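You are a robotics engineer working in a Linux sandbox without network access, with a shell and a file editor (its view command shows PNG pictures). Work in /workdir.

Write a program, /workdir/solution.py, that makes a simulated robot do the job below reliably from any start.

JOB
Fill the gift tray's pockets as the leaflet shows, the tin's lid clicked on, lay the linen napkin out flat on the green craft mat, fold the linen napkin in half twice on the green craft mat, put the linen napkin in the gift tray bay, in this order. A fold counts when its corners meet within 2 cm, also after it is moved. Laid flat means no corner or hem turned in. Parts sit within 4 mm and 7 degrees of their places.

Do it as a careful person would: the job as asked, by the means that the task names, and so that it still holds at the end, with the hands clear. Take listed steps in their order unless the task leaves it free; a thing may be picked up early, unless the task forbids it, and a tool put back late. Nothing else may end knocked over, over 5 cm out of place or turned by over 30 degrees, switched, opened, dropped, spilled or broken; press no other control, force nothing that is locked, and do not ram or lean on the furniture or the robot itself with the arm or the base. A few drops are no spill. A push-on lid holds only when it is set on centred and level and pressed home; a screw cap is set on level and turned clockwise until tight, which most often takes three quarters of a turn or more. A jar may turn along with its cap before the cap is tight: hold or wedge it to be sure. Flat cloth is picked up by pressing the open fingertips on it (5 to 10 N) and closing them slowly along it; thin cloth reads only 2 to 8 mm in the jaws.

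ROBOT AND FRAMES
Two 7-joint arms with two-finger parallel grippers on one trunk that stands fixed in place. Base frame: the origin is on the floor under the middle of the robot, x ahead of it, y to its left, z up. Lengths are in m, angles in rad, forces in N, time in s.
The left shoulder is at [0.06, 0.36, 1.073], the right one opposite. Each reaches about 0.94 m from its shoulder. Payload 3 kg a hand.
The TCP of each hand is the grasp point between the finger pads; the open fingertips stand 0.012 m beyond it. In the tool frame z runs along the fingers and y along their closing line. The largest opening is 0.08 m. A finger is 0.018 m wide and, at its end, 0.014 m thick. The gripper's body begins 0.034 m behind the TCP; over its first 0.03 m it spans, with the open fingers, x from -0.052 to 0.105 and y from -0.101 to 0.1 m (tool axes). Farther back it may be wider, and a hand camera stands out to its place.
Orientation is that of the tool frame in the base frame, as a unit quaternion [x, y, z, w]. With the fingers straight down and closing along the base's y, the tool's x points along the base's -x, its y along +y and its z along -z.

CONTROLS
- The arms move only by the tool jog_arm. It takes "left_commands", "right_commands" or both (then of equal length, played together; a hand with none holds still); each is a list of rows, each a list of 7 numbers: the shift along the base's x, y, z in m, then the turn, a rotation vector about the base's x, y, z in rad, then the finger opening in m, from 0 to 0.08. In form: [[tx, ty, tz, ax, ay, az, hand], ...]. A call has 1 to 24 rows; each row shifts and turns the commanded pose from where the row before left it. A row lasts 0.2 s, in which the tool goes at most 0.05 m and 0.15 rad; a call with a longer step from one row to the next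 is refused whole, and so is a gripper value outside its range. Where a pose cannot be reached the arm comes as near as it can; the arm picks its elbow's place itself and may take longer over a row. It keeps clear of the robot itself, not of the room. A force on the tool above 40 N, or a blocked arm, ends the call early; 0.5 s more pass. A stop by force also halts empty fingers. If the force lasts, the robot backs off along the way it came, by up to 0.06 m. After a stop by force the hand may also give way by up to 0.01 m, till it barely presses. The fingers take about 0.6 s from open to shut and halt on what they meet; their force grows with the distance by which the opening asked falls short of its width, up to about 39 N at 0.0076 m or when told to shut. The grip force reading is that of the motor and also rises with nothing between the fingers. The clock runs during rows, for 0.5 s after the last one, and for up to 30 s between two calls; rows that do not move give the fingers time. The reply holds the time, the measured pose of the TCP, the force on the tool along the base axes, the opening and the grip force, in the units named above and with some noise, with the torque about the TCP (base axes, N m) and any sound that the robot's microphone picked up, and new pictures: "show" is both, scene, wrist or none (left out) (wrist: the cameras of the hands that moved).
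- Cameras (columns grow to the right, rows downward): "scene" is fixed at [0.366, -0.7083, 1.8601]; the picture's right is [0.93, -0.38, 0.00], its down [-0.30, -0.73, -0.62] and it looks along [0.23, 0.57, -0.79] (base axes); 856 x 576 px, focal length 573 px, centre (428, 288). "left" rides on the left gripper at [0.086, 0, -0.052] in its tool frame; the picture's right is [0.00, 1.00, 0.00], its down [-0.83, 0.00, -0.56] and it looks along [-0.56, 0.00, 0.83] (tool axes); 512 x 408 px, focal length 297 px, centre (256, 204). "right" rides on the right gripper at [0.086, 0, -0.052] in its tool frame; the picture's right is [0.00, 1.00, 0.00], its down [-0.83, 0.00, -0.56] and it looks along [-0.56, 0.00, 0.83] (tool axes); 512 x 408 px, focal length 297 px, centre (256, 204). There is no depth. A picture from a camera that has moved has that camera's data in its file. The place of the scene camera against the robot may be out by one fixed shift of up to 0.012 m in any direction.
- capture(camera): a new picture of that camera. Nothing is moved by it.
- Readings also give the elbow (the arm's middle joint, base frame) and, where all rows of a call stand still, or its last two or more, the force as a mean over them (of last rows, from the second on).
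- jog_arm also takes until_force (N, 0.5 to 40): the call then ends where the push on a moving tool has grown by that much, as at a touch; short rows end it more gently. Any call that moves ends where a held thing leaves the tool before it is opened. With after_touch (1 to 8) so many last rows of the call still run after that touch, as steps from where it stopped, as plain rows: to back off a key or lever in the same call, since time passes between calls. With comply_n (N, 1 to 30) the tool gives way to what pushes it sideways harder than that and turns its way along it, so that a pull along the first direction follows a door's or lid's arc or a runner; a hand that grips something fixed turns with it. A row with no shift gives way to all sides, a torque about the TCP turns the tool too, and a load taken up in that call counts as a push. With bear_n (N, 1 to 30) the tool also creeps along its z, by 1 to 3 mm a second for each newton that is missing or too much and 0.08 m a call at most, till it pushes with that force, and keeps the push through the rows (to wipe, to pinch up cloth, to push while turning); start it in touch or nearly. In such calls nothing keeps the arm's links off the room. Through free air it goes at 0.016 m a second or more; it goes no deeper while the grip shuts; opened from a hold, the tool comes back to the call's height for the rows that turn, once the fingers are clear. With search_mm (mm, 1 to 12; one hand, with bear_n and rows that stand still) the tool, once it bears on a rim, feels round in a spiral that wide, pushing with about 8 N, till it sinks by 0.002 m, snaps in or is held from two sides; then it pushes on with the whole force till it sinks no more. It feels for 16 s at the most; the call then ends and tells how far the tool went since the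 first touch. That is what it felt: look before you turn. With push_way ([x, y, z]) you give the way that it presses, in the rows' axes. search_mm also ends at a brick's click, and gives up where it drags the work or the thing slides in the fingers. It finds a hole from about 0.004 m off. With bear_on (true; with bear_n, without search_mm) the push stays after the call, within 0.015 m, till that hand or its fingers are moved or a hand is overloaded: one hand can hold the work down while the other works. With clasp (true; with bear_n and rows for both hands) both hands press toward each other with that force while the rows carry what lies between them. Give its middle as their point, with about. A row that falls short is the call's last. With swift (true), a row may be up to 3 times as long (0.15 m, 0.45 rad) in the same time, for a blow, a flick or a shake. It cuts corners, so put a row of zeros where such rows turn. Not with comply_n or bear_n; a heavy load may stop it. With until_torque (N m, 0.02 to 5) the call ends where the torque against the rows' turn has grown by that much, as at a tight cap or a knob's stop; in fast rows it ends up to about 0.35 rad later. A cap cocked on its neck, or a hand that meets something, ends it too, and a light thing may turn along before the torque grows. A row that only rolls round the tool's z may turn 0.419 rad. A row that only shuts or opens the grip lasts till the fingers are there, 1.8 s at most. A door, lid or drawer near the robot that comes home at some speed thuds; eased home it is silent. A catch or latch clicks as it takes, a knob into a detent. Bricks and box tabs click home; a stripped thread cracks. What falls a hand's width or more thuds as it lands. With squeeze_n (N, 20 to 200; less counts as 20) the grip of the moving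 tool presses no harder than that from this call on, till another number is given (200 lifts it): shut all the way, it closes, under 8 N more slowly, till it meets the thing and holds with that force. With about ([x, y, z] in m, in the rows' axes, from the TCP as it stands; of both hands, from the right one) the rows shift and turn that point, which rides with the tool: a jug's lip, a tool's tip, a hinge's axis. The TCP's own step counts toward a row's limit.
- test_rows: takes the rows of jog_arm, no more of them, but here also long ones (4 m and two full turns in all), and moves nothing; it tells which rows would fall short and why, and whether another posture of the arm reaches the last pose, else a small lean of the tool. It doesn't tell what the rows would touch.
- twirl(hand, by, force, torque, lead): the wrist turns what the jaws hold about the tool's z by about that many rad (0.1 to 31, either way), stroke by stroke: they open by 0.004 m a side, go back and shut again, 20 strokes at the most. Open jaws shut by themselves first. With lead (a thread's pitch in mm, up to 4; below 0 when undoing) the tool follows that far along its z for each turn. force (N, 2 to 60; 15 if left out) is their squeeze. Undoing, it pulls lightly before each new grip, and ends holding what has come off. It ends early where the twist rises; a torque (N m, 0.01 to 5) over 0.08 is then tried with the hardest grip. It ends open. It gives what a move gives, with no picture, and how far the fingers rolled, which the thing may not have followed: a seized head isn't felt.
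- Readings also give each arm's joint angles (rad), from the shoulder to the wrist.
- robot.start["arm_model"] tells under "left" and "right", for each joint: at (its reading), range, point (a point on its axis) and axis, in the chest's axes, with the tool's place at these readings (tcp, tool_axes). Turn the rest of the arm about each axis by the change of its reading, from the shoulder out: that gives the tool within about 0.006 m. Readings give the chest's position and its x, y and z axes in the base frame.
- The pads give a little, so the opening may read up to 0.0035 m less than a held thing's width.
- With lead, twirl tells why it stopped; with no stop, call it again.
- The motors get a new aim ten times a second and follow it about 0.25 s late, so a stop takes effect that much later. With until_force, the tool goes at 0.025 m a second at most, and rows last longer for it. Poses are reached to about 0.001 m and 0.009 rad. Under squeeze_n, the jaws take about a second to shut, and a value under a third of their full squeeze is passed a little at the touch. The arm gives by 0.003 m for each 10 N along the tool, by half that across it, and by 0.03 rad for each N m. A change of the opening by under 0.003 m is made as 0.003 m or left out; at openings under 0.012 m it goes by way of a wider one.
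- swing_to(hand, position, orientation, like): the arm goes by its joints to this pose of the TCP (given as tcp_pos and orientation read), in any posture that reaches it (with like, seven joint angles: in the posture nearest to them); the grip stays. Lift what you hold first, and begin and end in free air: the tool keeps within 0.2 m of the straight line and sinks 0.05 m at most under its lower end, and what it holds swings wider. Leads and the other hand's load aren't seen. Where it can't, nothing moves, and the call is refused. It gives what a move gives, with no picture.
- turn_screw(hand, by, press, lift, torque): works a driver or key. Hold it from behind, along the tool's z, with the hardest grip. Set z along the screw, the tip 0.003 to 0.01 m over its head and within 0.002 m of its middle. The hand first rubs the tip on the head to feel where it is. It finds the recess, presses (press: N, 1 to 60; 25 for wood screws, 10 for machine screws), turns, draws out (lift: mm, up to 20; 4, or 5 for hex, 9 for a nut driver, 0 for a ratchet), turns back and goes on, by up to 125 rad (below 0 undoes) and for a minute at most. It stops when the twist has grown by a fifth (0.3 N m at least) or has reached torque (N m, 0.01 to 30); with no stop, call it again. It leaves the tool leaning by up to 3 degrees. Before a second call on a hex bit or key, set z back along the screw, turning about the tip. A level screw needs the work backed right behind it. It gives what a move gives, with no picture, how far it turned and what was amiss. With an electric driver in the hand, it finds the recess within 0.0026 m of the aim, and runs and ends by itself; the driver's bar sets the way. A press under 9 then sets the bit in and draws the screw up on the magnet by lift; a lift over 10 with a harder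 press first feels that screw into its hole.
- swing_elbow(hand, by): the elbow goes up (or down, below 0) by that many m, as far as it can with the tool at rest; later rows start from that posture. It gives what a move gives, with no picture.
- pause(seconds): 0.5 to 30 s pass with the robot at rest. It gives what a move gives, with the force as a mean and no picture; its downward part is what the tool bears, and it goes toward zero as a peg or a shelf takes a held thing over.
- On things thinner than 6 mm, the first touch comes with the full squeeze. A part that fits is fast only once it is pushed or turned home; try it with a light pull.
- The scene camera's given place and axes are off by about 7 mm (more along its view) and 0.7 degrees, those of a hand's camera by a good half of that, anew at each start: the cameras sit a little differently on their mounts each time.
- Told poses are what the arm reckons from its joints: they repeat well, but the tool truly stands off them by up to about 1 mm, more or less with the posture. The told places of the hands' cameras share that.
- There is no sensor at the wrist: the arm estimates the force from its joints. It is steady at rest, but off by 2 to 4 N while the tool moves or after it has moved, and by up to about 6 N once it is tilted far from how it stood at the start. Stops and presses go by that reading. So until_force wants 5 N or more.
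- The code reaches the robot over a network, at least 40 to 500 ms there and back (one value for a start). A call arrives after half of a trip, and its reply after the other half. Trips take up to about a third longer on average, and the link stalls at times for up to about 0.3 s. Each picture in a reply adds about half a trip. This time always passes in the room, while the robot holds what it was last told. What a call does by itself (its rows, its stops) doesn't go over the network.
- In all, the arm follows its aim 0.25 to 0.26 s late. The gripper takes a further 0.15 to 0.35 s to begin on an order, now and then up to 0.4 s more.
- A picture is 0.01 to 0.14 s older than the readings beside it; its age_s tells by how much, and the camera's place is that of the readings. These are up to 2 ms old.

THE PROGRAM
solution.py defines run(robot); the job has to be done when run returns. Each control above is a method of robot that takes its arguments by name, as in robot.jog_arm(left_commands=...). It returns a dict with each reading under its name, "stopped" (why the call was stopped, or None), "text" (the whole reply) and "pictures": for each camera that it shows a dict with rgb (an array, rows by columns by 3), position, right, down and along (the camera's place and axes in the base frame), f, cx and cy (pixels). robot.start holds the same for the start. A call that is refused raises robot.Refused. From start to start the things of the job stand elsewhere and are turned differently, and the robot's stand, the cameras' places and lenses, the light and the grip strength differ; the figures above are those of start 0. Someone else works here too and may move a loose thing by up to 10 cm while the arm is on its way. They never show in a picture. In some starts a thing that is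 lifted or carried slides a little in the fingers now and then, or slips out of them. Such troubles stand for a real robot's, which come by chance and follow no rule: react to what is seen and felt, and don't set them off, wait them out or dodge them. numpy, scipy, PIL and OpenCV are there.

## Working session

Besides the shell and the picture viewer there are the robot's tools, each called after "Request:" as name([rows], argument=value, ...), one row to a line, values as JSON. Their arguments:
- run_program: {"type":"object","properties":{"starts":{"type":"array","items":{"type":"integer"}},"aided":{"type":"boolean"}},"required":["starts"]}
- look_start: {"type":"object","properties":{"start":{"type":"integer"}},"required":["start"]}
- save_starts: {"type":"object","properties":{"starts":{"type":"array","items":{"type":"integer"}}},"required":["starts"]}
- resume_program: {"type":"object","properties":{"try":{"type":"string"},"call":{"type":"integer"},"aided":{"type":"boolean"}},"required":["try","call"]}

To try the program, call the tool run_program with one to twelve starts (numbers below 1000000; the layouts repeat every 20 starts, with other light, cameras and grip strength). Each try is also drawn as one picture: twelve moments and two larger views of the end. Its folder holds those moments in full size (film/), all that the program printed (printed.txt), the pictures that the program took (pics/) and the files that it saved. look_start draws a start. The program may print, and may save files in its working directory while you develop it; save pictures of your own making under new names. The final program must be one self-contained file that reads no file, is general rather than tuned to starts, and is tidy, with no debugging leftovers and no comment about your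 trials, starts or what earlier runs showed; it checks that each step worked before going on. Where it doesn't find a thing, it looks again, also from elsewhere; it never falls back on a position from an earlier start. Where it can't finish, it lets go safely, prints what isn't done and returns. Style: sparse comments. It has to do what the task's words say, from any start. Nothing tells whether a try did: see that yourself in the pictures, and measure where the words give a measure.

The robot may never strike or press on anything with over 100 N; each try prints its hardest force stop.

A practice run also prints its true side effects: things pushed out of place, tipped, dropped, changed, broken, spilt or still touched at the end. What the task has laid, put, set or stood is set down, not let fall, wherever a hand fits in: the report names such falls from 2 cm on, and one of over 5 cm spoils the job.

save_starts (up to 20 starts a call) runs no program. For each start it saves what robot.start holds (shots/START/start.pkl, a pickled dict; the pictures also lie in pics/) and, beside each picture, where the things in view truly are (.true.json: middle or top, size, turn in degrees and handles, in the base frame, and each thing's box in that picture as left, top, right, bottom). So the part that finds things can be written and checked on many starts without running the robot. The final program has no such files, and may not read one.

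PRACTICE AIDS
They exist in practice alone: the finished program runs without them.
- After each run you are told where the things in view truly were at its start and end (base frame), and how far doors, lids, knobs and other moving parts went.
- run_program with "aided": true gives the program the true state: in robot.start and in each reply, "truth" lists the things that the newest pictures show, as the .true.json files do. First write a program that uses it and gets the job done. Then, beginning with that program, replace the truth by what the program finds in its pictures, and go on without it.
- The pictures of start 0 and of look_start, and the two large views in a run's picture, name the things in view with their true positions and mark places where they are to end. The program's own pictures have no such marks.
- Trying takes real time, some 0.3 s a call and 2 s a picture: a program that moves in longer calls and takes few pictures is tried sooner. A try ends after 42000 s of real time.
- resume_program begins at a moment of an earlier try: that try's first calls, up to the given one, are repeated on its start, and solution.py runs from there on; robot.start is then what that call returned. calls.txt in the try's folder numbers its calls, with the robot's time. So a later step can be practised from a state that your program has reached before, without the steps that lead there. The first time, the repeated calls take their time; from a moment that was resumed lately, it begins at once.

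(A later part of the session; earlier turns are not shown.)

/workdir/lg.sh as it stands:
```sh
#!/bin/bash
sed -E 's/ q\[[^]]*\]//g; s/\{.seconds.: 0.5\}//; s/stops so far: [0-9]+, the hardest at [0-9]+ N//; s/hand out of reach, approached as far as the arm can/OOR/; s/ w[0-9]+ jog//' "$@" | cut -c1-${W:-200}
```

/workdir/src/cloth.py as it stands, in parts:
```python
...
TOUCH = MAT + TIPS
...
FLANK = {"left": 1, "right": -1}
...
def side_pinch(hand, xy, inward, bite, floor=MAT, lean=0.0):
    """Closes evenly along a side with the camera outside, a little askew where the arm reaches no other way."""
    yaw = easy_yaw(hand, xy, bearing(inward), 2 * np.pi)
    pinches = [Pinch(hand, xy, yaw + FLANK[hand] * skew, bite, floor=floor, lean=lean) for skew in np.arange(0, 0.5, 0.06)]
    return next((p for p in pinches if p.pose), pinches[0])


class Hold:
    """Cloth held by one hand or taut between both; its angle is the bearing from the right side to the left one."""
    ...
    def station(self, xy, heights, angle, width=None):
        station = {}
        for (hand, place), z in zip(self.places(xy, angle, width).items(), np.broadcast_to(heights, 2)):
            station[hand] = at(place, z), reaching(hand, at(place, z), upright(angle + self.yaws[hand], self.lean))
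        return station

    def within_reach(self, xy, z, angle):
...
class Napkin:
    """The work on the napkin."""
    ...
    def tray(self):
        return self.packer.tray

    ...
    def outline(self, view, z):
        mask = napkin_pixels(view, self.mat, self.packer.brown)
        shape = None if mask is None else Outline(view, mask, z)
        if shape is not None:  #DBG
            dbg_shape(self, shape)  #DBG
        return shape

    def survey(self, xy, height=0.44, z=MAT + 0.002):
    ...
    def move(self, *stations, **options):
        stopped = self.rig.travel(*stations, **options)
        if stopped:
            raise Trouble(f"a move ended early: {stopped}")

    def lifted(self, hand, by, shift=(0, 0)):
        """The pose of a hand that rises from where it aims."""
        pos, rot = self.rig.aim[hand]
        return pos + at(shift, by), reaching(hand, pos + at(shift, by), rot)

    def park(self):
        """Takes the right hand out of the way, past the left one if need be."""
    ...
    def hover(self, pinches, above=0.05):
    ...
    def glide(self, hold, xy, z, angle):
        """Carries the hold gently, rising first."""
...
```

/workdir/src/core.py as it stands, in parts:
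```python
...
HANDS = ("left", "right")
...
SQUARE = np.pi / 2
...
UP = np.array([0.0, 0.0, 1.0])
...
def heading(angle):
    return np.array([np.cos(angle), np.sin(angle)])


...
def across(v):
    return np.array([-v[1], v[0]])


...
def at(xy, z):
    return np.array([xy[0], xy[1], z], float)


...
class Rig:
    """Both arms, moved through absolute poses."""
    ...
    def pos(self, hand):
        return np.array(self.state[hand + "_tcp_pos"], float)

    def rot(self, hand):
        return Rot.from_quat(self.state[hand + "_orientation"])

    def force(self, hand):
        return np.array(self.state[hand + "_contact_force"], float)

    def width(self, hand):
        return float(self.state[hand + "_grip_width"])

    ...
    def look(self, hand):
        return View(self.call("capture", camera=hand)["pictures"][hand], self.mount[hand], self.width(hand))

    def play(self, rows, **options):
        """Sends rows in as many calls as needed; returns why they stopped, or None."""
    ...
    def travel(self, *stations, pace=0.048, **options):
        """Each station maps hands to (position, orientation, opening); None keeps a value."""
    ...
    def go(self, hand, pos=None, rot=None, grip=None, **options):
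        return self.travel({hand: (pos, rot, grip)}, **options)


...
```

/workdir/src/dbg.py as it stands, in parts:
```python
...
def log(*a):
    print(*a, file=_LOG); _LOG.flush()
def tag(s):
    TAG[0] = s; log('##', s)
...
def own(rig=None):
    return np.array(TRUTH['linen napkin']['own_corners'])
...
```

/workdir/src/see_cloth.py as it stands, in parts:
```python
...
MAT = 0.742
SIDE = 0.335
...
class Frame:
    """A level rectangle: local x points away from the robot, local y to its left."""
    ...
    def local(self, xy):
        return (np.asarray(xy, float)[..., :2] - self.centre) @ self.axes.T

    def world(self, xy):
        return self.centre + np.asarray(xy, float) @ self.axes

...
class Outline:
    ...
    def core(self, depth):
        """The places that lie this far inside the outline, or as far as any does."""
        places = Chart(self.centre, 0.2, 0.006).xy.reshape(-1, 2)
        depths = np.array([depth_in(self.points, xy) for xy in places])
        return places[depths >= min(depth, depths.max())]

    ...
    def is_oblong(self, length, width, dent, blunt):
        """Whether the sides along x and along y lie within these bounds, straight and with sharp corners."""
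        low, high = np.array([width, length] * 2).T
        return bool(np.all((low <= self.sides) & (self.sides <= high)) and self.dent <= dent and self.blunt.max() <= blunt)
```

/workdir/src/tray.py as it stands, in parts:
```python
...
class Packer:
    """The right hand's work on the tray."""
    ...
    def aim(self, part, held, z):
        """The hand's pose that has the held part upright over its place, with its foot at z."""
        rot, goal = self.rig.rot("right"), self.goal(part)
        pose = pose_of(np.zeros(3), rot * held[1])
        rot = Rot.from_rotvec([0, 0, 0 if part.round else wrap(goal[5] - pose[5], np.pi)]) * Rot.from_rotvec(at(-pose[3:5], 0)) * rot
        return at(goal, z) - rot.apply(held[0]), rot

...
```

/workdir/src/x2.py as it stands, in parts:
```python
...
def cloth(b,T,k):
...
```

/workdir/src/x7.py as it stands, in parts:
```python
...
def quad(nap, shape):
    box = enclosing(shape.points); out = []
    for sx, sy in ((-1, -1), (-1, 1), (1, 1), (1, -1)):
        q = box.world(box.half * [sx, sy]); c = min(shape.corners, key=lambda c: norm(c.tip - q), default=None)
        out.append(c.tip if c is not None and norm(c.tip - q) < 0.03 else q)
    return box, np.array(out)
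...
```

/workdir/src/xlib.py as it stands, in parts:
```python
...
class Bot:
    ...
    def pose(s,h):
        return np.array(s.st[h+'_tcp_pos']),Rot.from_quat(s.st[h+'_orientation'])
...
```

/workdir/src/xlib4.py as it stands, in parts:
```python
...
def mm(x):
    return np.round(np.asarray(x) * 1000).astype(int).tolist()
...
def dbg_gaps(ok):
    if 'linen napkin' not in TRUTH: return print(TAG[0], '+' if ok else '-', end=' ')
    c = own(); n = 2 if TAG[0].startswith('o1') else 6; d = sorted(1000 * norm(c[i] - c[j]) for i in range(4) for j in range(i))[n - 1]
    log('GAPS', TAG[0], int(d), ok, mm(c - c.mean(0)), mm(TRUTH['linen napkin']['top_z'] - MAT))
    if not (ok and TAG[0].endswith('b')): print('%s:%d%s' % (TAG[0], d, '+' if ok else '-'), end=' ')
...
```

```bash
cd /workdir; python3 an19.py '039_*'; grep -h "GAPS o2 " runs/039_*/log.txt
```

```text
23 360 w 0.0043 0.0047 pinch [[149, 13, -14], [133, -10, -15], [-154, 12, -15], [-144, 19, -11]] hang [[8, 0, -166], [-9, -61, -174], [-30, -48, -184], [-29, 4, -164]]
24 158 w 0.0042 0.0039 pinch [[132, 17, -15], [131, 14, -15], [-133, 17, -15], [-127, 23, -11]] hang [[5, 21, -147], [1, 17, -149], [-12, -15, -168], [-14, 14, -146]]
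26 130 w 0.0033 0.0024 pinch [[148, 15, -15], [-144, 24, -14], [-158, 11, -15], [154, 5, -15]] hang [[29, 17, -163], [-15, 16, -164], [-31, -22, -183], [16, -26, -183]]
26 437 w 0.0027 0.0032 pinch [[145, 8, -15], [-143, 21, -10], [-143, 27, -8], [149, 8, -12]] hang [[5, 15, -162], [-15, 11, -159], [-18, 20, -164], [15, 15, -165]]
28 143 w 0.0042 0.0022 pinch [[148, 14, -15], [152, 4, -15], [-154, 16, -15], [-142, 26, -14]] hang [[10, 19, -165], [10, -35, -183], [-45, -40, -183], [-9, 17, -163]]
28 278 w 0.0017 0.002 pinch [[-158, 18, -15], [153, 3, -15], [150, 9, -14], [-144, 24, -15]] hang [[-73, -70, -183], [50, -49, -183], [13, 14, -165], [2, 6, -165]]
33 150 w 0.0027 0.0034 pinch [[145, 20, -14], [-142, 22, -15], [-146, 18, -15], [143, 19, -15]] hang [[15, 13, -161], [-25, 17, -156], [-4, 15, -166], [2, 14, -166]]
GAPS o2 76 False [[25, 43, 3], [19, -33, 7], [-14, -15, -4], [-32, 4, -4]] 34
GAPS o2 43 False [[-2, 11, 1], [-2, 9, 0], [16, -27, 0], [-11, 7, 0]] 25
GAPS o2 69 False [[6, 35, 6], [-28, 6, -2], [-15, -18, -2], [36, -21, -2]] 28
GAPS o2 15 True [[1, -1, 1], [-1, -3, -2], [-6, 6, -2], [6, -3, 4]] 16
GAPS o2 75 False [[-2, 32, 0], [31, -36, 0], [-21, -23, 0], [-9, 26, 0]] 41
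GAPS o2 112 False [[-47, -34, 0], [49, -55, 0], [4, 49, 2], [-5, 40, 0]] 43
GAPS o2 29 False [[6, 1, 2], [-19, 5, -1], [4, -1, -1], [9, -4, 1]] 23
```

View /workdir/v/a.png

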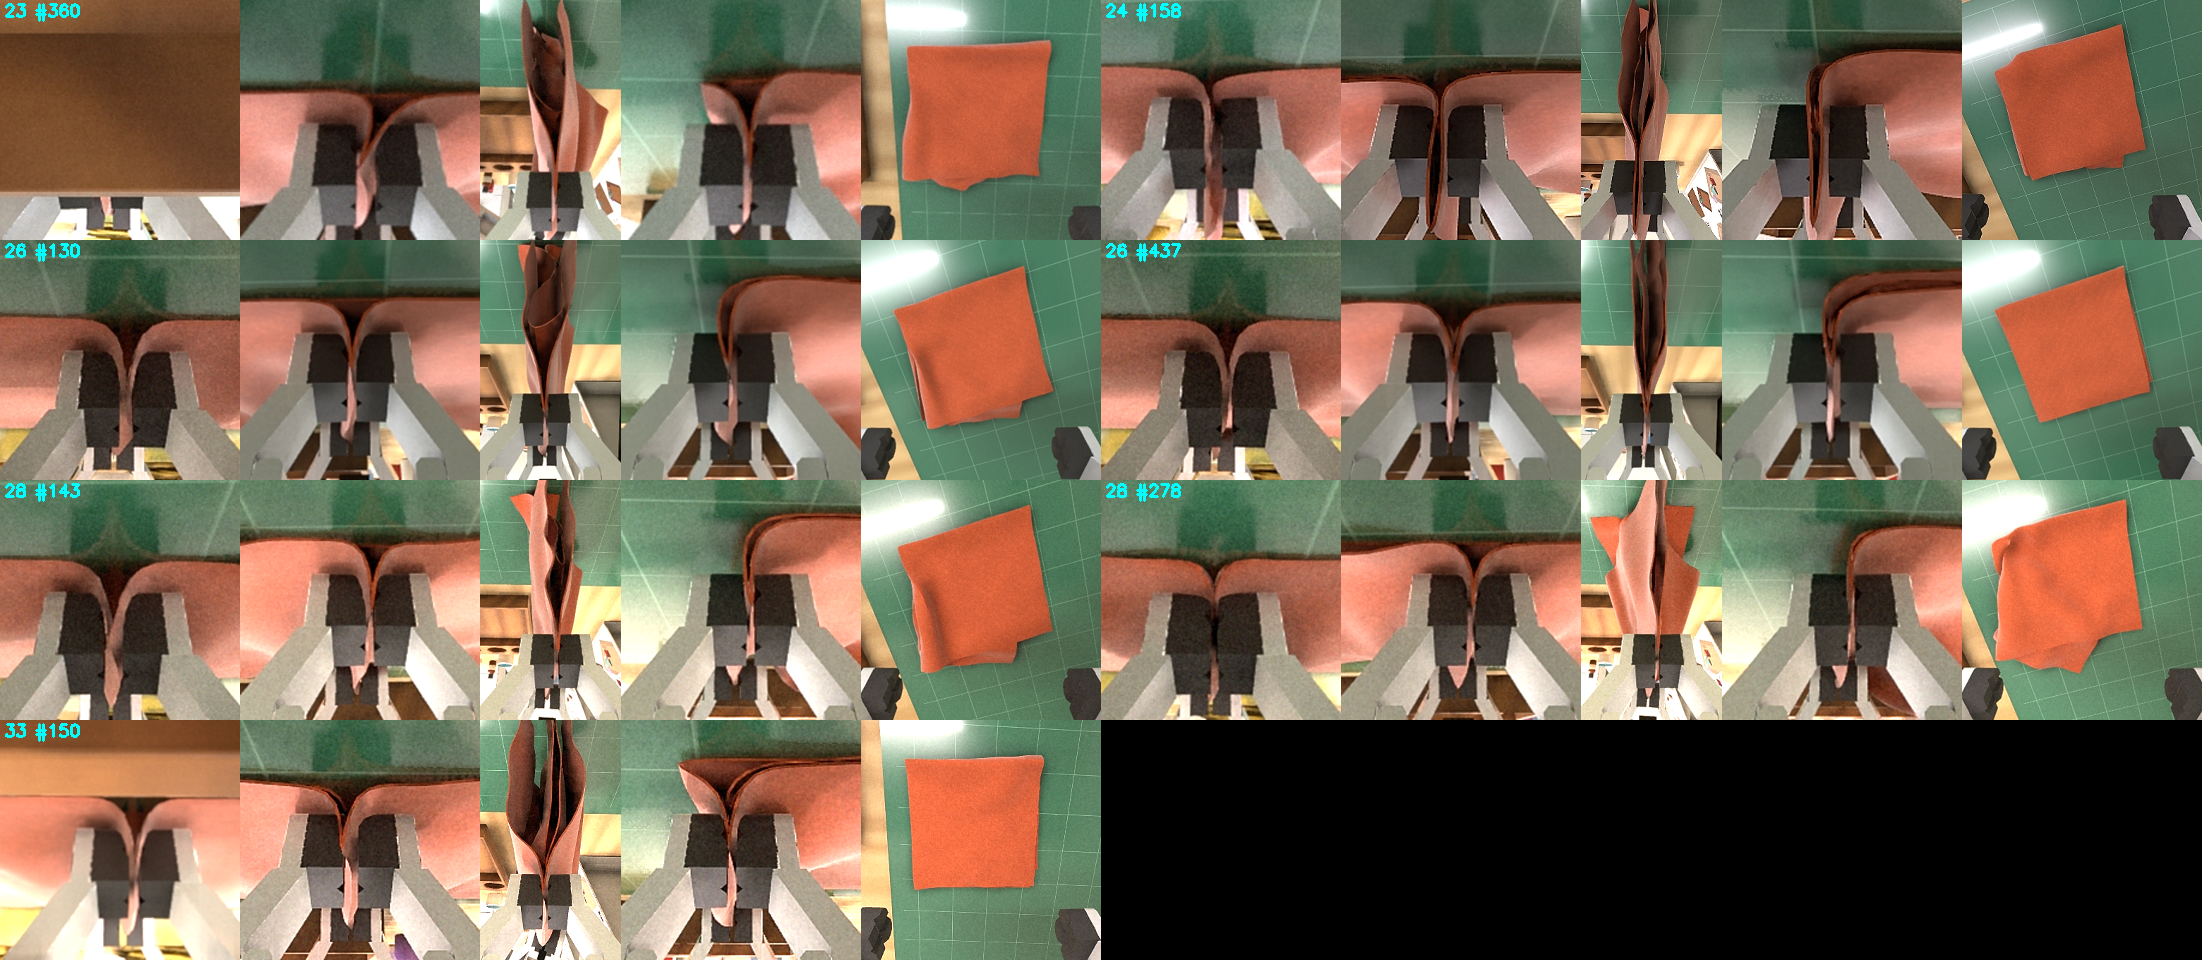

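```bash
cd /workdir; sed -n 1,140p src/tray.py
```

```text
# ---------------------------------------------------------------- filling the tray

CRUISE = 0.815
SEATS = {TIN: (None, RIM, FLOOR), CUP: (None, RIM, FLOOR), MATCHBOX: (None, RIM, FLOOR), VIAL: (None, RIM, FLOOR),
         LID: (TIN, FLOOR + 0.04, FLOOR + 0.031), CANDLE: (CUP, FLOOR + 0.034, FLOOR + 0.005)}


def clearance(points, pos, rot, opening):
    """How far the tops of standing things are from the gripper's fingers and body."""
    x, y, z = rot.inv().apply(points - pos).T
    y = np.abs(y)
    boxes = [(np.abs(x) - 0.011, y - opening / 2 - 0.014 - 0.3 * np.clip(0.005 - z, 0, 0.04), z - TIPS),
             (np.abs(x) - 0.036, y - 0.101, z + 0.034), (np.abs(x - 0.0265) - 0.0785, y - 0.05, z + 0.034)]
    return min((norm(np.maximum(b, 0), axis=0) + np.minimum(np.max(b, axis=0), 0)).min() for b in map(np.array, boxes))


class Packer:
    """The right hand's work on the tray."""

    def __init__(self, rig):
        self.rig, self.rim, self.wood, self.brown = rig, None, None, None
        self.loose, self.seated, self.clutter, self.source = {}, {}, np.zeros((0, 3)), None

    @property
    def tray(self):
        return Frame(self.rim[:2], self.rim[5], TRAY)

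    # ------------------------------------------------------------ looking

    def view_at(self, hand, pos, yaw, lean=None):
        rig = self.rig
        while lean is not None and not 0.24 < stretch(hand, pos, upright(yaw, lean)) < 0.68:
            pos = pos + at(heading(radial(hand, pos)), 0) * (0.01 if stretch(hand, pos, upright(yaw, lean)) < 0.4 else -0.01)
        rig.travel(*rig.route(hand, pos, yaw, lean))
        rig.untwist(hand)
        return rig.look(hand)

    def view_down(self, hand, xy, height):
        lean = np.radians(-25)
        return self.view_at(hand, viewpoint(at(xy, BENCH + height), 0.0, lean), 0.0, lean)

    def find_tray(self):
        before = [] if self.rim is None else [(self.rim[:2], 0.45)]
        for xy, height in before + [((0.48, -0.18), 0.54), ((0.5, 0.05), 0.54), ((0.5, -0.42), 0.54), ((0.6, -0.1), 0.45)]:
            view = self.view_down("right", xy, height)
            rim = locate_tray(view, self.rim)
            if rim is not None:
                self.rim = rim
                return view
        raise Trouble("the tray was not found")

    def calibrate(self, hand, views, slack):
        """Finds how the camera really sits on the hand, from views of the tray from several sides."""
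        x, share = fit(POCKETS, views, self.rim, slack, (12, 8, 5, 3, 2, 2), np.zeros(6))
        log("calibrated", hand, x, share)  #DBG
        if share < 0.7:
            raise Trouble(f"the {hand} camera's views of the tray do not agree")
        self.rig.mount[hand] = x[6:]
        self.brown = np.median(Chart(self.tray.world(BAY), 0.07, 0.004).draw(views[-1], redness(views[-1].rgb), FLOOR))
        return x[:6]

    def prepare(self):
        rig = self.rig
        rig.go("left", [0.45, 0.5, 1.05])
        views = [self.find_tray()]
        for x, turn in ((0.08, 1.4), (0.03, 0.0), (0.0, -1.1)):
            xy = self.tray.world([x, ROW])
            views.append(self.view_at("right", at(xy, 0.9), radial("right", xy) + turn))
        overviews = self.overviews()
        self.rim = self.calibrate("right", views + overviews, LEVEL)
        self.take_stock(overviews)
        rig.travel(*rig.route("right", at(self.tray.world([0.03, -0.4]), 0.95), 0.0))
        xy = self.tray.world([0.05, 0.03])
        self.calibrate("left", [self.view_at("left", at(xy, 0.92), radial("left", xy) + turn) for turn in (0.8, -0.9)]
                       + [self.view_down("left", self.tray.world([0, 0.1]), 0.42)], np.zeros(6))
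        rig.travel(*rig.route("left", at(self.tray.world([0.1, 0.55]), 1.1), 0.0))

    def overviews(self):
        return [self.view_down("right", self.tray.world(xy), 0.36) for xy in ([0.09, -0.17], [0.0, -0.3])]

    def take_stock(self, views):
        """Notes where the loose parts stand and what else could be in the hand's way."""
        tray, view = self.tray, views[0]
        chart = Chart(tray.world([0.03, -0.26]), 0.09, 0.004)
        self.wood = np.median(tints(chart.draw(view, view.light, BENCH)).reshape(-1, 3), 0)
        self.loose = {}
        for part in sorted(set(PARTS) - set(self.seated), key=(LID, TIN, CANDLE, MATCHBOX, CUP, VIAL).index):
            pose = part.locate(views, self.wood, Frame(tray.world([0.04, -0.2]), tray.yaw, (0.22, 0.24)), self.others(part).values())
            dbg_part("stock", part, pose)  #DBG
            if pose is not None:
                self.loose[part] = pose
        chart, points = Chart(tray.world([0.08, -0.25]), 0.36, 0.01), []
        for view in views:
            tint = tints(chart.draw(view, view.light, BENCH + 0.03)) - self.wood
            red_or_blue = (tint[..., 0] > 0.36) | ((tint[..., 0] < -0.3) & (tint[..., 1] < -0.38))
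            xy = chart.xy[ndimage.binary_opening(red_or_blue & (chart.draw(view, view.clear, BENCH + 0.03) > 0.99))]
            points += [at(p, BENCH + 0.06) for p in xy if not tray.holds(p) and all(norm(p - o[:2]) > 0.05 for o in self.loose.values())]
        strip = np.array([[at(tray.world([x, y]), BENCH) for y in np.arange(-0.3, -0.09, 0.01)] for x in np.arange(0.15, 0.36, 0.005)])
        bench = views[0].sample(wooden(views[0], self.wood), views[0].project(strip)).mean(1)
        edge = strip[np.flatnonzero(np.r_[1, bench] > 0.4).max().clip(0, len(strip) - 1), 0]
        log("leaflet", edge, "clutter", len(points))  #DBG
        points += [edge + at(np.array([0.5 * z, y]) @ tray.axes, z) for y in np.arange(-0.12, 0.32, 0.02) for z in np.arange(0.02, 0.2, 0.02)]
        self.clutter = np.array(points)

    def others(self, part):
        return {p: pose for p, pose in (self.loose | self.seated).items() if p is not part}

    def check_tray(self, view):
        contours = [c for c, part in zip(POCKETS, (None, MATCHBOX, VIAL, TIN, CUP)) if part not in self.seated]
        rim, share = fit(contours, [view], self.rim, [0.002, 0.002, 0, 0, 0, 0.01], (6, 4, 2))
        log("tray", (rim[:6] - self.rim)[[0, 1, 5]] * 1000, round(share, 2))  #DBG
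        if share < 0.18:
            raise Trouble("the tray has moved")

    def refind_tray(self):
        """Follows the tray, and what sits in it, if it has been moved."""
        rim, before = self.rim, self.tray
        self.find_tray()
        log("refound", (self.rim - rim)[[0, 1, 5]] * 1000)  #DBG
        if norm(self.rim[:2] - rim[:2]) < 0.003 and abs(wrap(self.rim[5] - rim[5])) < 0.025:
            self.rim = rim
        for pose in self.seated.values():
            pose[:2] = self.tray.world(before.local(pose))

    # ------------------------------------------------------------ moves

    def move(self, *stations, **options):
        stopped = self.rig.travel(*stations, **options)
        if stopped:
            raise Trouble(f"a move ended early: {stopped}")

    def strain(self, pos, yaw, lean, opening, obstacles):
        """How unsuitable a pose of the hand is."""
        rot = upright(yaw, lean)
        reach = [stretch("right", at(pos, z), rot) for z in (pos[2], 0.86)]
        if wrist_room("right", pos, yaw) < 0.25 or min(reach) < 0.188 or max(reach) > 0.692:
            return 1e4
        return ((max(0.018 - clearance(obstacles, pos, rot, opening), 0) / 0.005) ** 2 + (max(0.25 - min(reach), 0) / 0.03) ** 2
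```

```bash
cd /workdir; for k in 24 28 33; do echo == $k; grep -E "^(calibrated|mat |SHAPE o1b|GAPS o1b)" runs/039_start$k/log.txt | head -5; done; sed -n 150,158p runs/039_start24/calls.txt | cut -c1-160; W=230 ./lg.sh runs/039_start24/log.txt | awk '/^## o1b/{f=1} f{print; n++} n>26{exit}'
```

```text
== 24
calibrated right [ 0.514  -0.1804  0.768   0.      0.      0.0009  0.0022  0.0022 -0.0003  0.0015  0.002   0.007 ] 0.982
calibrated left [ 0.514  -0.1804  0.768   0.      0.      0.0009  0.0043 -0.0032 -0.0003 -0.0101  0.0007 -0.0005] 0.8615384615384616
mat [0.6375 0.3   ] 0.0 [0.2625 0.288 ] origin [0.387 0.024]
SHAPE o1b [168, 337, 169, 335] skew 1 dent 2.6 blunt [1, 1, 2, 3] area 0.504 at [0, 58] open 0.51 true [7, 337, 0, 335] -2 z [1, 1, 1, 5] top 12
GAPS o1b 6 True [[169, -5, -1], [165, -6, -1], [-168, 3, -1], [-166, 8, 3]] 12
== 28
calibrated right [ 0.5651 -0.1308  0.768   0.      0.     -0.0016  0.0016  0.0015  0.0086  0.0038 -0.0008 -0.0008] 0.9705583756345177
calibrated left [ 0.5651 -0.1308  0.768   0.      0.     -0.0016 -0.0029  0.0025  0.0009 -0.0042  0.0021 -0.0063] 0.9471624266144814
mat [0.6855 0.3495] 0.0 [0.2625 0.2865] origin [0.435 0.075]
SHAPE o1b [170, 336, 169, 334] skew 1 dent 3.3 blunt [1, 1, 2, 2] area 0.505 at [1, 57] open 0.51 true [6, 335, 0, 335] 0 z [1, 1, 1, 3] top 13
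GAPS o1b 7 True [[169, -5, -1], [162, -6, -1], [-166, 3, -1], [-166, 9, 1]] 13
== 33
calibrated right [ 0.415   0.0696  0.768   0.      0.      0.0003 -0.0037 -0.0013 -0.0027  0.005  -0.0024  0.0003] 0.9407766990291262
calibrated left [ 0.415   0.0696  0.768   0.      0.      0.0003  0.0009  0.0011  0.0039 -0.0076  0.0043 -0.0076] 0.9430255402750491
mat [0.537  0.5505] 0.0 [0.261  0.2865] origin [0.333 0.276]
SHAPE o1b [168, 337, 167, 333] skew 0 dent 2.6 blunt [1, 3, 1, 3] area 0.499 at [2, 7] open 0.49 true [6, 336, 0, 335] -1 z [1, 2, 2, 1] top 5
GAPS o1b 6 True [[169, 1, 1], [-166, 3, 0], [-167, -3, 0], [163, 0, 0]] 5
150 299.4 s jog_arm
151 304.5 s jog_arm
152 307.3 s jog_arm
153 307.6 s capture
154 310.8 s jog_arm
155 314.2 s jog_arm
156 315.8 s jog_arm
157 320.3 s jog_arm
158 320.6 s capture
## o1b
152 t307.3  L [0.5621, 0.157, 1.0432] F[-1.5, -0.8, -1.4] g0.0801 0.0N
153 pic left [[0.73, 0.237, 0.743], [0.726, 0.236, 0.743], [0.393, 0.244, 0.743], [0.395, 0.249, 0.747]] 0.51 0.754
SHAPE o1b [168, 337, 169, 335] skew 1 dent 2.6 blunt [1, 1, 2, 3] area 0.504 at [0, 58] open 0.51 true [7, 337, 0, 335] -2 z [1, 1, 1, 5] top 12
GAPS o1b 6 True [[169, -5, -1], [165, -6, -1], [-168, 3, -1], [-166, 8, 3]] 12
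## F2
154 t310.8  L [0.56, 0.2641, 0.8138] F[-1.1, -0.9, 1.7] g0.0801 0.1N
155 t314.2  R [0.5541, 0.0556, 0.8134] F[-1.0, 0.6, -0.3] g0.0801 0.0N
156 t315.8  L [0.5604, 0.2251, 0.7717] F[-1.6, -0.7, 0.2] g0.0801 0.0N R [0.5548, 0.0953, 0.772] F[1.0, 0.2, -0.1] g0.0801 0.2N
157 t320.3 {'squeeze_n': 200} L [0.5612, 0.2244, 0.7581] F[-0.9, -2.3, 6.7] g0.0039 4.1N R [0.5558, 0.0949, 0.7574] F[0.5, 0.9, 7.5] g0.0042 2.9N
158 pic right [[0.693, 0.241, 0.743], [0.692, 0.238, 0.743], [0.428, 0.241, 0.743], [0.434, 0.247, 0.747]] 0.4 0.777
159 pic left [[0.693, 0.241, 0.743], [0.692, 0.238, 0.743], [0.428, 0.241, 0.743], [0.434, 0.247, 0.747]] 0.4 0.777
160 t323.2  L [0.5605, 0.2242, 0.7833] F[-1.3, 0.2, -3.3] g0.0034 3.0N R [0.556, 0.0949, 0.7818] F[0.6, 1.3, -0.5] g0.0031 25.3N
161 t326.2  L [0.6645, 0.2235, 0.9114] F[-2.3, 0.1, -1.8] g0.0034 3.3N R [0.6642, 0.0943, 0.9113] F[0.8, 0.0, 0.5] g0.0031 24.8N
162 pic left [[0.669, 0.245, 0.764], [0.665, 0.241, 0.762], [0.652, 0.209, 0.743], [0.65, 0.238, 0.765]] 0.06 0.929
163 t329.7  L [0.4863, 0.2242, 0.7646] F[-0.7, -0.5, 2.8] g0.0042 4.8N R [0.4868, 0.0949, 0.7649] F[-0.2, 1.3, 2.1] g0.0031 25.0N
164 pic left [[0.621, 0.245, 0.749], [0.62, 0.242, 0.747], [0.615, 0.211, 0.742], [0.608, 0.238, 0.743]] 0.22 0.783
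165 t331.8  L [0.475, 0.2237, 0.7666] F[-1.7, -0.7, -2.2] g0.0302 0.1N R [0.4748, 0.0951, 0.7664] F[0.1, 0.7, -0.3] g0.0302 0.0N
166 t333.8  L [0.4339, 0.2245, 0.8659] F[-1.8, 0.1, -0.3] g0.0302 0.0N R [0.4351, 0.0941, 0.8661] F[0.6, 0.2, -0.3] g0.0302 0.1N
167 t337.4  R [0.4002, -0.4992, 1.0208] F[-0.4, 0.0, -0.2] g0.0302 0.0N
## o2
168 t340.4  L [0.5516, 0.1531, 0.9444] F[-3.3, -2.1, -0.4] g0.0801 0.1N
169 pic left [[0.615, 0.237, 0.744], [0.615, 0.235, 0.743], [0.633, 0.199, 0.743], [0.606, 0.233, 0.743]] 0.27 0.767
SHAPE o2 [166, 166, 177, 175] skew 3 dent 10.0 blunt [11, 7, 10, 1] area 0.259 at [56, 53] open 0.27 true [43, 0, 42, 10] 1 z [1, 1, 2, 1] top 25
## V
170 t345.4  L [0.6024, 0.2149, 0.8032] F[-3.0, 0.3, 0.0] g0.0801 0.0N
171 pic left [[0.615, 0.237, 0.744], [0.615, 0.235, 0.743], [0.633, 0.199, 0.743], [0.606, 0.233, 0.743]] 0.27 0.767
```

```bash
cd /workdir; cat > an20.py <<'E'
import glob,sys,re
for r in sorted(sum([glob.glob('runs/'+x) for x in sys.argv[1].split(',')],[])):
    L=open(r+'/log.txt').read().splitlines()
    for i,l in enumerate(L):
        if l=='## '+sys.argv[2]:
            out=[];gap=''
            for m in L[i+1:i+25]:
                if m.startswith('GAPS'): gap=m[:16]; break
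                g=re.findall(r'F\[[^,]*, [^,]*, ([^\]]*)\] g([0-9.]+) ([0-9.]+)N',m)
                if len(g)==2 and float(g[0][1])<0.012: out.append('L%s/%2.0fN(%s) R%s/%2.0fN(%s)'%(g[0][1][3:],float(g[0][2]),g[0][0],g[1][1][3:],float(g[1][2]),g[1][0]))
            print(r[5:8],r[14:],' | '.join(out),gap)
E
python3 an20.py '037_*,038_*,039_*' F2; python3 an20.py '039_*' F1
```

```text
037 1 L036/ 8N(11.8) R044/12N(6.8) | L032/ 8N(1.2) R04/11N(-0.8) | L032/ 8N(3.4) R04/11N(0.9) | L036/ 9N(3.7) R044/12N(0.2) GAPS o2 [  5.   
037 10 L049/ 4N(13.1) R053/ 3N(6.9) | L03/23N(-2.2) R049/ 2N(1.0) | L03/23N(-1.4) R049/ 3N(-0.1) | L03/23N(2.6) R053/ 2N(0.6) GAPS o2 [ -2.5  
037 11 L031/23N(19.2) R053/ 5N(11.4) | L031/22N(0.3) R025/23N(-0.8) | L031/23N(-0.4) R025/23N(0.4) | L034/22N(2.4) R028/23N(0.7) GAPS o2 [-13.5  
037 14 L05/ 5N(15.0) R04/10N(5.4) | L03/27N(1.9) R04/10N(-1.1) | L03/27N(-0.8) R04/10N(-0.3) | L03/27N(2.1) R04/10N(1.1) GAPS o2 [-0.   9
037 4 L044/23N(8.6) R032/23N(9.4) | L044/23N(-0.4) R032/23N(-0.2) | L044/23N(-2.0) R032/23N(-0.4) | L044/23N(0.0) R032/23N(0.3) GAPS o2 [ 1.  1.
037 5 L038/ 5N(8.3) R041/13N(9.0) | L03/38N(1.8) R038/12N(-0.6) | L03/38N(-0.2) R038/13N(-1.1) | L03/38N(2.6) R041/14N(0.3) GAPS o2 [ 12.  -
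037 6 L117/27N(10.0) R03/ 6N(11.1) | L115/27N(-1.7) R03/ 5N(1.3) | L115/27N(-1.5) R03/ 6N(2.0) | L115/26N(-0.2) R03/ 6N(3.3) GAPS o2 [ 28.25 
037 8 L027/42N(13.8) R035/ 5N(10.0) | L027/42N(-1.1) R023/41N(-0.9) | L027/42N(-0.2) R023/42N(0.2) | L031/42N(2.1) R023/42N(0.7) GAPS o2 [ 24.   
038 11 L056/ 5N(10.6) R047/ 6N(7.6) | L031/23N(0.7) R047/ 6N(0.0) | L034/23N(0.0) R047/ 6N(-0.9) | L031/23N(2.6) R047/ 6N(-0.1) GAPS o2 25 False
039 23 L047/ 3N(11.4) R043/ 4N(5.4) | L022/23N(0.5) R043/ 4N(-0.9) | L022/23N(-0.1) R043/ 4N(-2.2) | L022/23N(0.9) R047/ 4N(-0.5) GAPS o2 76 False
039 24 L039/ 4N(6.7) R042/ 3N(7.5) | L034/ 3N(-3.3) R031/25N(-0.5) | L034/ 3N(-1.8) R031/25N(0.5) | L042/ 5N(2.8) R031/25N(2.1) GAPS o2 43 False
039 26 L024/ 5N(11.6) R033/13N(7.0) | L022/ 5N(0.0) R033/14N(-0.7) | L022/ 5N(1.7) R033/13N(-1.0) | L022/ 4N(1.8) R034/14N(0.5) GAPS o2 69 False
039 26 L032/33N(13.9) R027/33N(7.0) | L032/34N(1.3) R027/33N(-0.1) | L032/33N(2.0) R027/33N(-0.2) | L034/33N(6.8) R027/33N(1.7) GAPS o2 15 True 
039 28 L022/ 8N(11.1) R042/ 7N(5.6) | L022/ 7N(-1.0) R042/ 7N(0.0) | L022/ 7N(-0.3) R042/ 7N(-0.1) | L022/ 7N(-0.7) R045/ 8N(1.8) GAPS o2 75 False
039 28 L02/37N(9.7) R017/37N(5.3) | L02/37N(-0.3) R017/37N(-1.6) | L02/38N(1.8) R017/37N(0.6) | L02/37N(1.1) R017/37N(1.2) GAPS o2 112 Fals
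039 33 L034/ 4N(11.6) R027/33N(6.1) | L024/33N(-1.5) R027/33N(-1.8) | L024/33N(-0.8) R027/33N(-1.5) | L024/34N(-0.5) R027/33N(0.3) GAPS o2 29 False
039 23 L022/23N(5.6) R022/23N(2.1) | L022/23N(0.2) R022/23N(-1.2) | L022/23N(1.3) R022/23N(-2.0) | L022/23N(1.5) R022/23N(-0.5) GAPS o1 32 True 
039 24 L021/25N(7.5) R026/ 3N(4.7) | L021/25N(-0.8) R026/ 2N(-0.2) | L021/25N(-0.9) R026/ 3N(0.3) | L021/25N(0.7) R021/25N(-0.8) GAPS o1 7 True [
039 26 L019/33N(8.0) R022/ 7N(2.5) | L019/33N(-0.6) R022/ 7N(-0.3) | L019/32N(1.2) R022/ 7N(-0.4) | L019/33N(1.5) R022/ 7N(0.1) GAPS o1 8 True [
039 26 L025/ 4N(6.2) R019/33N(3.9) | L024/ 4N(0.6) R019/33N(0.5) | L024/ 4N(0.4) R019/33N(-0.3) | L024/ 4N(1.0) R019/33N(0.4) GAPS o1 9 True [
039 28 L025/ 4N(6.7) R022/ 7N(6.6) | L02/37N(-0.1) R022/ 7N(1.0) | L02/37N(-1.3) R022/ 7N(-0.9) | L02/37N(2.1) R022/ 6N(0.3) GAPS o1 6 True [
039 28 L025/ 5N(6.4) R025/ 6N(6.6) | L025/ 5N(-1.3) R022/ 6N(0.0) | L025/ 4N(-0.1) R022/ 5N(-0.3) | L025/ 4N(1.8) R022/ 6N(1.6) GAPS o1 6 True [
039 33 L024/ 7N(3.9) R024/ 6N(3.6) | L024/ 8N(-1.5) R024/ 6N(-0.5) | L024/ 8N(-0.7) R02/ 6N(-0.3) | L024/ 8N(0.2) R02/ 6N(-1.3) GAPS o1 6 True [
```

```bash
cd /workdir; grep -A3 -m1 "^## o1b" runs/039_start28/log.txt | cut -c1-120; sed -n 136,140p runs/039_start28/calls.txt; grep -A3 -m1 "^## o1b" runs/039_start33/log.txt | cut -c1-120
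cat > src/xres.py <<'E'
STATES = {
 24: dict(rim=[0.514,-0.1804,0.768,0,0,0.0009], mat=(0.6375,0.3), place=(0.387,0.024), right=[0.00218,0.00216,-0.00031,0.00153,0.00204,0.00697], left=[0.00432,-0.0032,-0.00031,-0.01012,0.00074,-0.00045]),
 28: dict(rim=[0.5651,-0.1308,0.768,0,0,-0.0016], mat=(0.6855,0.3495), place=(0.435,0.075), right=[0.00157,0.00149,0.00862,0.00381,-0.00082,-0.00082], left=[-0.00285,0.00254,0.00093,-0.00418,0.00215,-0.00632]),
 33: dict(rim=[0.415,0.0696,0.768,0,0,0.0003], mat=(0.537,0.5505), place=(0.333,0.276), right=[-0.0037,-0.0013,-0.0027,0.005,-0.0024,0.0003], left=[0.0009,0.0011,0.0039,-0.0076,0.0043,-0.0076])}
def resume(robot, k, stage='folded'):
    s = STATES[k]; rig = Rig(robot); rig.mount = {h: np.array(s[h]) for h in HANDS}
    packer = Packer(rig); packer.rim = np.array(s['rim'], float); packer.brown = 0.37
    nap = Napkin(rig, packer); nap.mat = Frame(s['mat'], 0.0, (0.2625, 0.287)); nap.place = Frame(s['place'], 0.0, (0, 0))
    nap.spot = np.array([0.48, np.clip(nap.mat.centre[1] - 0.2, 0.12, 0.17)]); nap.stage = stage
    return nap
E
cat > b.sh <<'E'
#!/bin/bash
cd /workdir/src; cat core.py see_cloth.py see_air.py see_tray.py tray.py cloth.py dbg.py xlib4.py xres.py $1.py > ../solution.py; python3 -m py_compile ../solution.py
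E
cat > src/x27.py <<'E'
@guarded
def run(robot):
    nap = resume(robot, 28); rig = nap.rig; tag('o1b')
    shape = nap.outline(rig.look('left'), MAT + 0.003); tag('P')
    line, middle = across(heading(shape.turn)), shape.quad.mean(0)
    half = line @ (shape.quad[2:].mean(0) - middle)
    def test(inset, lean, press, step, o0=0.051, o1=0.021):
        p = side_pinch('left', middle + (half - inset) * line, -line, o0, MAT + 0.0037 - press, np.radians(lean))
        nap.hover([p], 0.04); rig.look('left'); c0 = own()
        down = np.r_[p.pose[0] - rig.pos('left'), (p.pose[1] * rig.rot('left').inv()).as_rotvec()]
        n = int(round((o0 - o1) / step)); os_ = np.linspace(o0, o1, n + 1)
        rig.play({'left': [[*(down * t), o0] for t in (0.4, 0.3, 0.2, 0.1)] + [[0, 0, 0, 0, 0, 0.02 * (-1) ** i, o] for i, o in enumerate(os_[1:])] + [[0, 0, 0, 0, 0, -0.02 * (n % 2), o1]]}, squeeze_n=200)
        f = rig.force('left')[2]; w = rig.width('left'); rig.look('left'); c1 = own()
        rig.play({'left': [[0, 0, 0, 0, 0, 0.02 * (-1) ** i, o] for i, o in enumerate(os_[::-1][1:])] + [[0, 0, 0, 0, 0, -0.02 * (n % 2), o0]]})
        rig.grip['left'] = o0
        rig.go('left', rig.pos('left') + UP * 0.02, pace=0.01)
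        print(inset, lean, press, step, 'F', f, 'w', w, 'dx', mm((c1 - c0)[:, 0]), 'from', mm(c0[:, 0] - middle[0]))
    test(0.016, 0, 0.005, 0.006)
    test(0.016, 0, 0.0025, 0.006)
    test(0.016, 0, 0.005, 0.003)
    test(0.016, 0, 0.005, 0.03)
    test(0.016, 20, 0.005, 0.006)
    test(0.016, 20, 0.0025, 0.006)
    test(0.016, 20, 0.005, 0.03)
    test(0.04, 0, 0.005, 0.006)
    test(0.016, 0, 0.009, 0.006)
    test(0.016, 20, 0.009, 0.006)
    test(0.016, 0, 0.001, 0.006)
E
./b.sh x27
```

```text
## o1b
137 t289.2 w1444 jog  L [0.6116, 0.2083, 1.0447] F[-0.4, 0.6, -1.5] g0.0798 0.0N q[0.06, 0.32, 0.24, 1.68, -0.06, 1.5, 0
138 pic left [[0.778, 0.288, 0.743], [0.771, 0.287, 0.743], [0.443, 0.296, 0.743], [0.443, 0.302, 0.745]] 0.51 0.755
SHAPE o1b [170, 336, 169, 334] skew 1 dent 3.3 blunt [1, 1, 2, 2] area 0.505 at [1, 57] open 0.51 true [6, 335, 0, 335] 
136 285.6 s jog_arm
137 289.2 s jog_arm
138 289.6 s capture
139 293.1 s jog_arm
140 297.6 s jog_arm
## o1b
144 t294.0 w1494 jog  L [0.5089, 0.3608, 1.0439] F[0.2, -1.0, -1.3] g0.0799 0.1N q[-0.21, -0.06, 0.21, 2.17, 0.01, 1.38,
145 pic left [[0.673, 0.448, 0.744], [0.338, 0.45, 0.743], [0.337, 0.444, 0.743], [0.667, 0.447, 0.743]] 0.49 0.747
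SHAPE o1b [168, 337, 167, 333] skew 0 dent 2.6 blunt [1, 3, 1, 3] area 0.499 at [2, 7] open 0.49 true [6, 336, 0, 335] -
```

Request:
resume_program(try="039_start28", call=138, aided=true)

```text
start 28: the program ran to its end; ended at 412 s after 78 calls; force stops 0; side effects: none; picture: runs/040_start28/film.png
truly, at the start (base frame, m): votive cup middle [0.778, -0.318, 0.757], turned 174.0 degrees; candle tin middle [0.584, -0.365, 0.76], turned -40.0 degrees; sealed scent vial middle [0.519, -0.469, 0.771], turned 91.0 degrees; matchbox middle [0.461, -0.464, 0.758], turned -105.0 degrees; votive candle middle [0.711, -0.451, 0.765], turned -81.0 degrees; tin lid middle [0.48, -0.34, 0.746], turned 174.0 degrees; linen napkin middle [0.776, -0.065, 0.762], its own corners [[0.731, -0.162, 0.745], [0.84, -0.106, 0.741], [0.839, -0.085, 0.75], [0.679, 0.0, 0.756]], 22% lying open; green craft mat top [0.685, 0.35, 0.742], turned -90.0 degrees; gift tray bay top [0.565, -0.093, 0.745], turned -90.0 degrees; wooden gift tray middle [0.565, -0.13, 0.754], turned -90.0 degrees; gift set leaflet middle [0.925, -0.302, 0.883], turned -90.0 degrees; blue flower glass middle [0.665, -0.625, 0.77], turned -90.0 degrees; blue flower glass middle [0.755, -0.625, 0.77], turned -90.0 degrees
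truly, at the end (base frame, m): votive cup middle [0.778, -0.318, 0.757], turned 174.0 degrees; candle tin middle [0.584, -0.365, 0.76], turned -40.0 degrees; sealed scent vial middle [0.519, -0.469, 0.771], turned 91.0 degrees; matchbox middle [0.461, -0.464, 0.758], turned -105.0 degrees; votive candle middle [0.711, -0.451, 0.765], turned -81.0 degrees; tin lid middle [0.48, -0.34, 0.746], turned 174.0 degrees; linen napkin middle [0.616, 0.227, 0.744], its own corners [[0.777, 0.312, 0.743], [0.776, 0.305, 0.743], [0.451, 0.304, 0.743], [0.459, 0.315, 0.745]], 50% lying open; gift tray bay top [0.565, -0.093, 0.745], turned -90.0 degrees; blue flower glass middle [0.665, -0.625, 0.77], turned -90.0 degrees; wooden gift tray middle [0.565, -0.13, 0.754], turned -90.0 degrees; blue flower glass middle [0.635, -0.71, 0.77], turned -90.0 degrees
0.016 0 0.005 0.006 F 9.9 w 0.0193 dx [-19, -8, 10, 20] from [171, 164, -164, -164]
0.016 0 0.0025 0.006 F 3.9 w 0.0196 dx [-10, -8, 9, 17] from [162, 164, -167, -159]
0.016 0 0.005 0.003 F 10.2 w 0.0199 dx [-7, -7, 10, 15] from [160, 163, -167, -154]
0.016 0 0.005 0.03 F 10.6 w 0.0193 dx [-9, -9, 17, 19] from [160, 163, -168, -156]
0.016 20 0.005 0.006 F 12.1 w 0.0196 dx [-12, -11, 19, 19] from [169, 170, -162, -155]
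0.016 20 0.0025 0.006 F 4.2 w 0.0207 dx [-13, -4, 19, 18] from [168, 169, -157, -151]
0.016 20 0.005 0.03 F 10.3 w 0.0188 dx [-11, -11, 22, 23] from [164, 173, -154, -149]
0.04 0 0.005 0.006 F 10.2 w 0.0207 dx [-13, -12, 17, 20] from [169, 176, -154, -149]
0.016 0 0.009 0.006 F 18.8 w 0.0199 dx [-12, -13, 18, 19] from [166, 173, -156, -149]
0.016 20 0.009 0.006 F 21.1 w 0.0199 dx [-10, -13, 18, 20] from [164, 169, -157, -150]
0.016 0 0.001 0.006 F 3.7 w 0.0202 dx [-14, -13, 17, 19] from [171, 172, -157, -149]
```

```bash
cd /workdir; cat > src/xf2.py <<'E'
def rel(nap, what, origin=None):
    nap.rig.look('left'); c = own() - (nap.rig.pos('left') if origin is None else origin)
    print(what, mm(c), 'w', nap.rig.width('left'), nap.rig.width('right'), 'F', nap.rig.force('left')[2], nap.rig.force('right')[2])
def close(nap, pinches, step=0.0065, end=0.0):
    rig, rows = nap.rig, {}
    steps = int(max(p.opening for p in pinches) / step)
    for p in pinches:
        down = np.r_[p.pose[0] - rig.pos(p.hand), (p.pose[1] * rig.rot(p.hand).inv()).as_rotvec()]
        openings = [*np.linspace(p.opening, 0.013, steps)[1:], 0.0, 0.0, 0.0]
        rows[p.hand] = [[*(down * t), p.opening] for t in (0.4, 0.3, 0.2, 0.1)] + [
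            [*(p.slide / len(openings)), 0, 0, 0, 0.02 * (-1) ** i, o] for i, o in enumerate(openings)]
        rig.grip[p.hand] = 0.0
    rig.play(rows, squeeze_n=200)
def finish(nap, shape, lean, bite):
    rig, way = nap.rig, -heading(nap.mat.yaw)
    crease = nap.place.world([max(0.06, 0.42 - nap.place.centre[0]), max(nap.place.local(shape.centre)[1], 0.1)])
    hold = Hold(rig, lean=lean); hang = (SIDE - bite) / 2; origin = crease - way * bite / 2; angle = nap.mat.yaw + SQUARE
    path = [(-hang - 0.05, hang + 0.055), (-hang - 0.045, hang + 0.025), (-hang - 0.005, hang - 0.02), (-0.075, 0.075), (-0.025, 0.03), (0, 0.01)]
    path = [(hold.within_reach(origin + way * d, TOUCH + z, angle), TOUCH + z, angle) for d, z in path]
    nap.glide(hold, *path[0]); rel(nap, 'hang')
    nap.move(*(hold.station(*p) for p in path[1:]), pace=0.03); rel(nap, 'down')
    rig.travel({h: (rig.aim[h][0] + at(way * 0.012, 0.002), None, 0.03) for h in hold.yaws} | {"rows": 4})
    rig.travel({h: nap.lifted(h, 0.012, way * 0.04) for h in hold.yaws} | {"pace": 0.015}, {h: nap.lifted(h, 0.1, way * 0.04) for h in hold.yaws})
    nap.park(); tag('o2'); shape = nap.survey(crease - way * 0.085, 0.28, MAT + 0.005)
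    dbg_gaps(shape.is_oblong((0.162, 0.173), (0.162, 0.173), 0.007, 0.009)); print(mm(own() - own().mean(0)), mm(shape.sides), mm(shape.dent), mm(shape.blunt))
def f2(robot, k, order='rl', bites=(0.051, 0.051), insets=(0.016, 0.016), press=(0.005, 0.005), lift=0.0, bias=0.0):
    nap = resume(robot, k); rig = nap.rig; tag('o1b')
    shape = nap.outline(rig.look('left'), MAT + 0.003); tag('F2')
    line, middle = across(heading(shape.turn)), shape.quad.mean(0) + bias * heading(shape.turn)
    half = line @ (shape.quad[2:].mean(0) - middle)
    lean = float(np.arcsin(max(0.264 - 2 * half + sum(insets), 0) / 0.38))
    P = {h: side_pinch(h, middle + FLANK[h] * (half - i) * line, -FLANK[h] * line, b, MAT + 0.0037 - p, lean) for h, b, i, p in zip(HANDS, bites, insets, press)}
    O = at(middle, MAT); rel(nap, 'start', O)
    nap.hover(list(P.values()), 0.04)
    if order == 'both': close(nap, list(P.values()))
    else:
        close(nap, [P['right']])
        if lift: rig.go('right', rig.pos('right') + UP * lift, pace=0.013)
        rel(nap, 'right', O); rig.look('right')
        close(nap, [P['left']])
    rel(nap, 'pinch', O)
    z = max(rig.pos(h)[2] for h in HANDS) + 0.02
    rig.travel({h: (at(rig.pos(h), z),) for h in HANDS} | {"pace": 0.013})
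    finish(nap, shape, lean, np.mean(bites))
E
sed -i 's/xres.py \$1/xres.py xf2.py $1/' b.sh
cat > t.sh <<'E'
#!/bin/bash
printf '@guarded\ndef run(robot):\n    %s\n' "$1" > /workdir/src/xt.py; /workdir/b.sh xt; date
E
chmod +x t.sh; ./t.sh "f2(robot, 28, 'rl', lift=0.0)"
```

```text
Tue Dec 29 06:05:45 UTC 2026
```

Request:
resume_program(try="039_start28", call=138, aided=true)

```text
start 28: the program ran to its end; ended at 329 s after 20 calls; force stops 0; side effects: none; picture: runs/041_start28/film.png
truly, at the start (base frame, m): votive cup middle [0.778, -0.318, 0.757], turned 174.0 degrees; candle tin middle [0.584, -0.365, 0.76], turned -40.0 degrees; sealed scent vial middle [0.519, -0.469, 0.771], turned 91.0 degrees; matchbox middle [0.461, -0.464, 0.758], turned -105.0 degrees; votive candle middle [0.711, -0.451, 0.765], turned -81.0 degrees; tin lid middle [0.48, -0.34, 0.746], turned 174.0 degrees; linen napkin middle [0.776, -0.065, 0.762], its own corners [[0.731, -0.162, 0.745], [0.84, -0.106, 0.741], [0.839, -0.085, 0.75], [0.679, 0.0, 0.756]], 22% lying open; green craft mat top [0.685, 0.35, 0.742], turned -90.0 degrees; gift tray bay top [0.565, -0.093, 0.745], turned -90.0 degrees; wooden gift tray middle [0.565, -0.13, 0.754], turned -90.0 degrees; gift set leaflet middle [0.925, -0.302, 0.883], turned -90.0 degrees; blue flower glass middle [0.665, -0.625, 0.77], turned -90.0 degrees; blue flower glass middle [0.755, -0.625, 0.77], turned -90.0 degrees
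truly, at the end (base frame, m): votive cup middle [0.778, -0.318, 0.757], turned 174.0 degrees; candle tin middle [0.584, -0.365, 0.76], turned -40.0 degrees; sealed scent vial middle [0.519, -0.469, 0.771], turned 91.0 degrees; matchbox middle [0.461, -0.464, 0.758], turned -105.0 degrees; votive candle middle [0.711, -0.451, 0.765], turned -81.0 degrees; tin lid middle [0.48, -0.34, 0.746], turned 174.0 degrees; linen napkin middle [0.593, 0.193, 0.751], its own corners [[0.667, 0.291, 0.743], [0.681, 0.198, 0.742], [0.675, 0.212, 0.743], [0.641, 0.299, 0.743]], 31% lying open; green craft mat top [0.685, 0.35, 0.742], turned -90.0 degrees; gift tray bay top [0.565, -0.093, 0.745], turned -90.0 degrees; blue flower glass middle [0.665, -0.625, 0.77], turned -90.0 degrees; wooden gift tray middle [0.565, -0.13, 0.754], turned -90.0 degrees; blue flower glass middle [0.635, -0.71, 0.77], turned -90.0 degrees
start [[171, 78, 1], [164, 77, 1], [-164, 86, 1], [-164, 92, 3]] w 0.0798 0.0302 F -1.3 -0.3
right [[168, 64, 1], [161, 64, 1], [-162, 66, 1], [-162, 72, 3]] w 0.051 0.0039 F 3.2 7.9
pinch [[151, 80, 1], [149, 76, 1], [-142, 86, 1], [-136, 92, 3]] w 0.0025 0.0039 F 11.7 7.8
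hang [[15, 22, -160], [-13, -61, -208], [-28, -64, -208], [-21, 23, -154]] w 0.0022 0.0039 F 0.8 -1.3
down [[148, 14, -21], [160, -77, -21], [153, -64, -21], [121, 23, -21]] w 0.0022 0.0048 F 0.6 5.4
o2:108- [[1, 41, 0], [15, -52, -1], [9, -38, 0], [-25, 49, 0]] [166, 186, 210, 199] 25 [5, 23, 25, 5]
```

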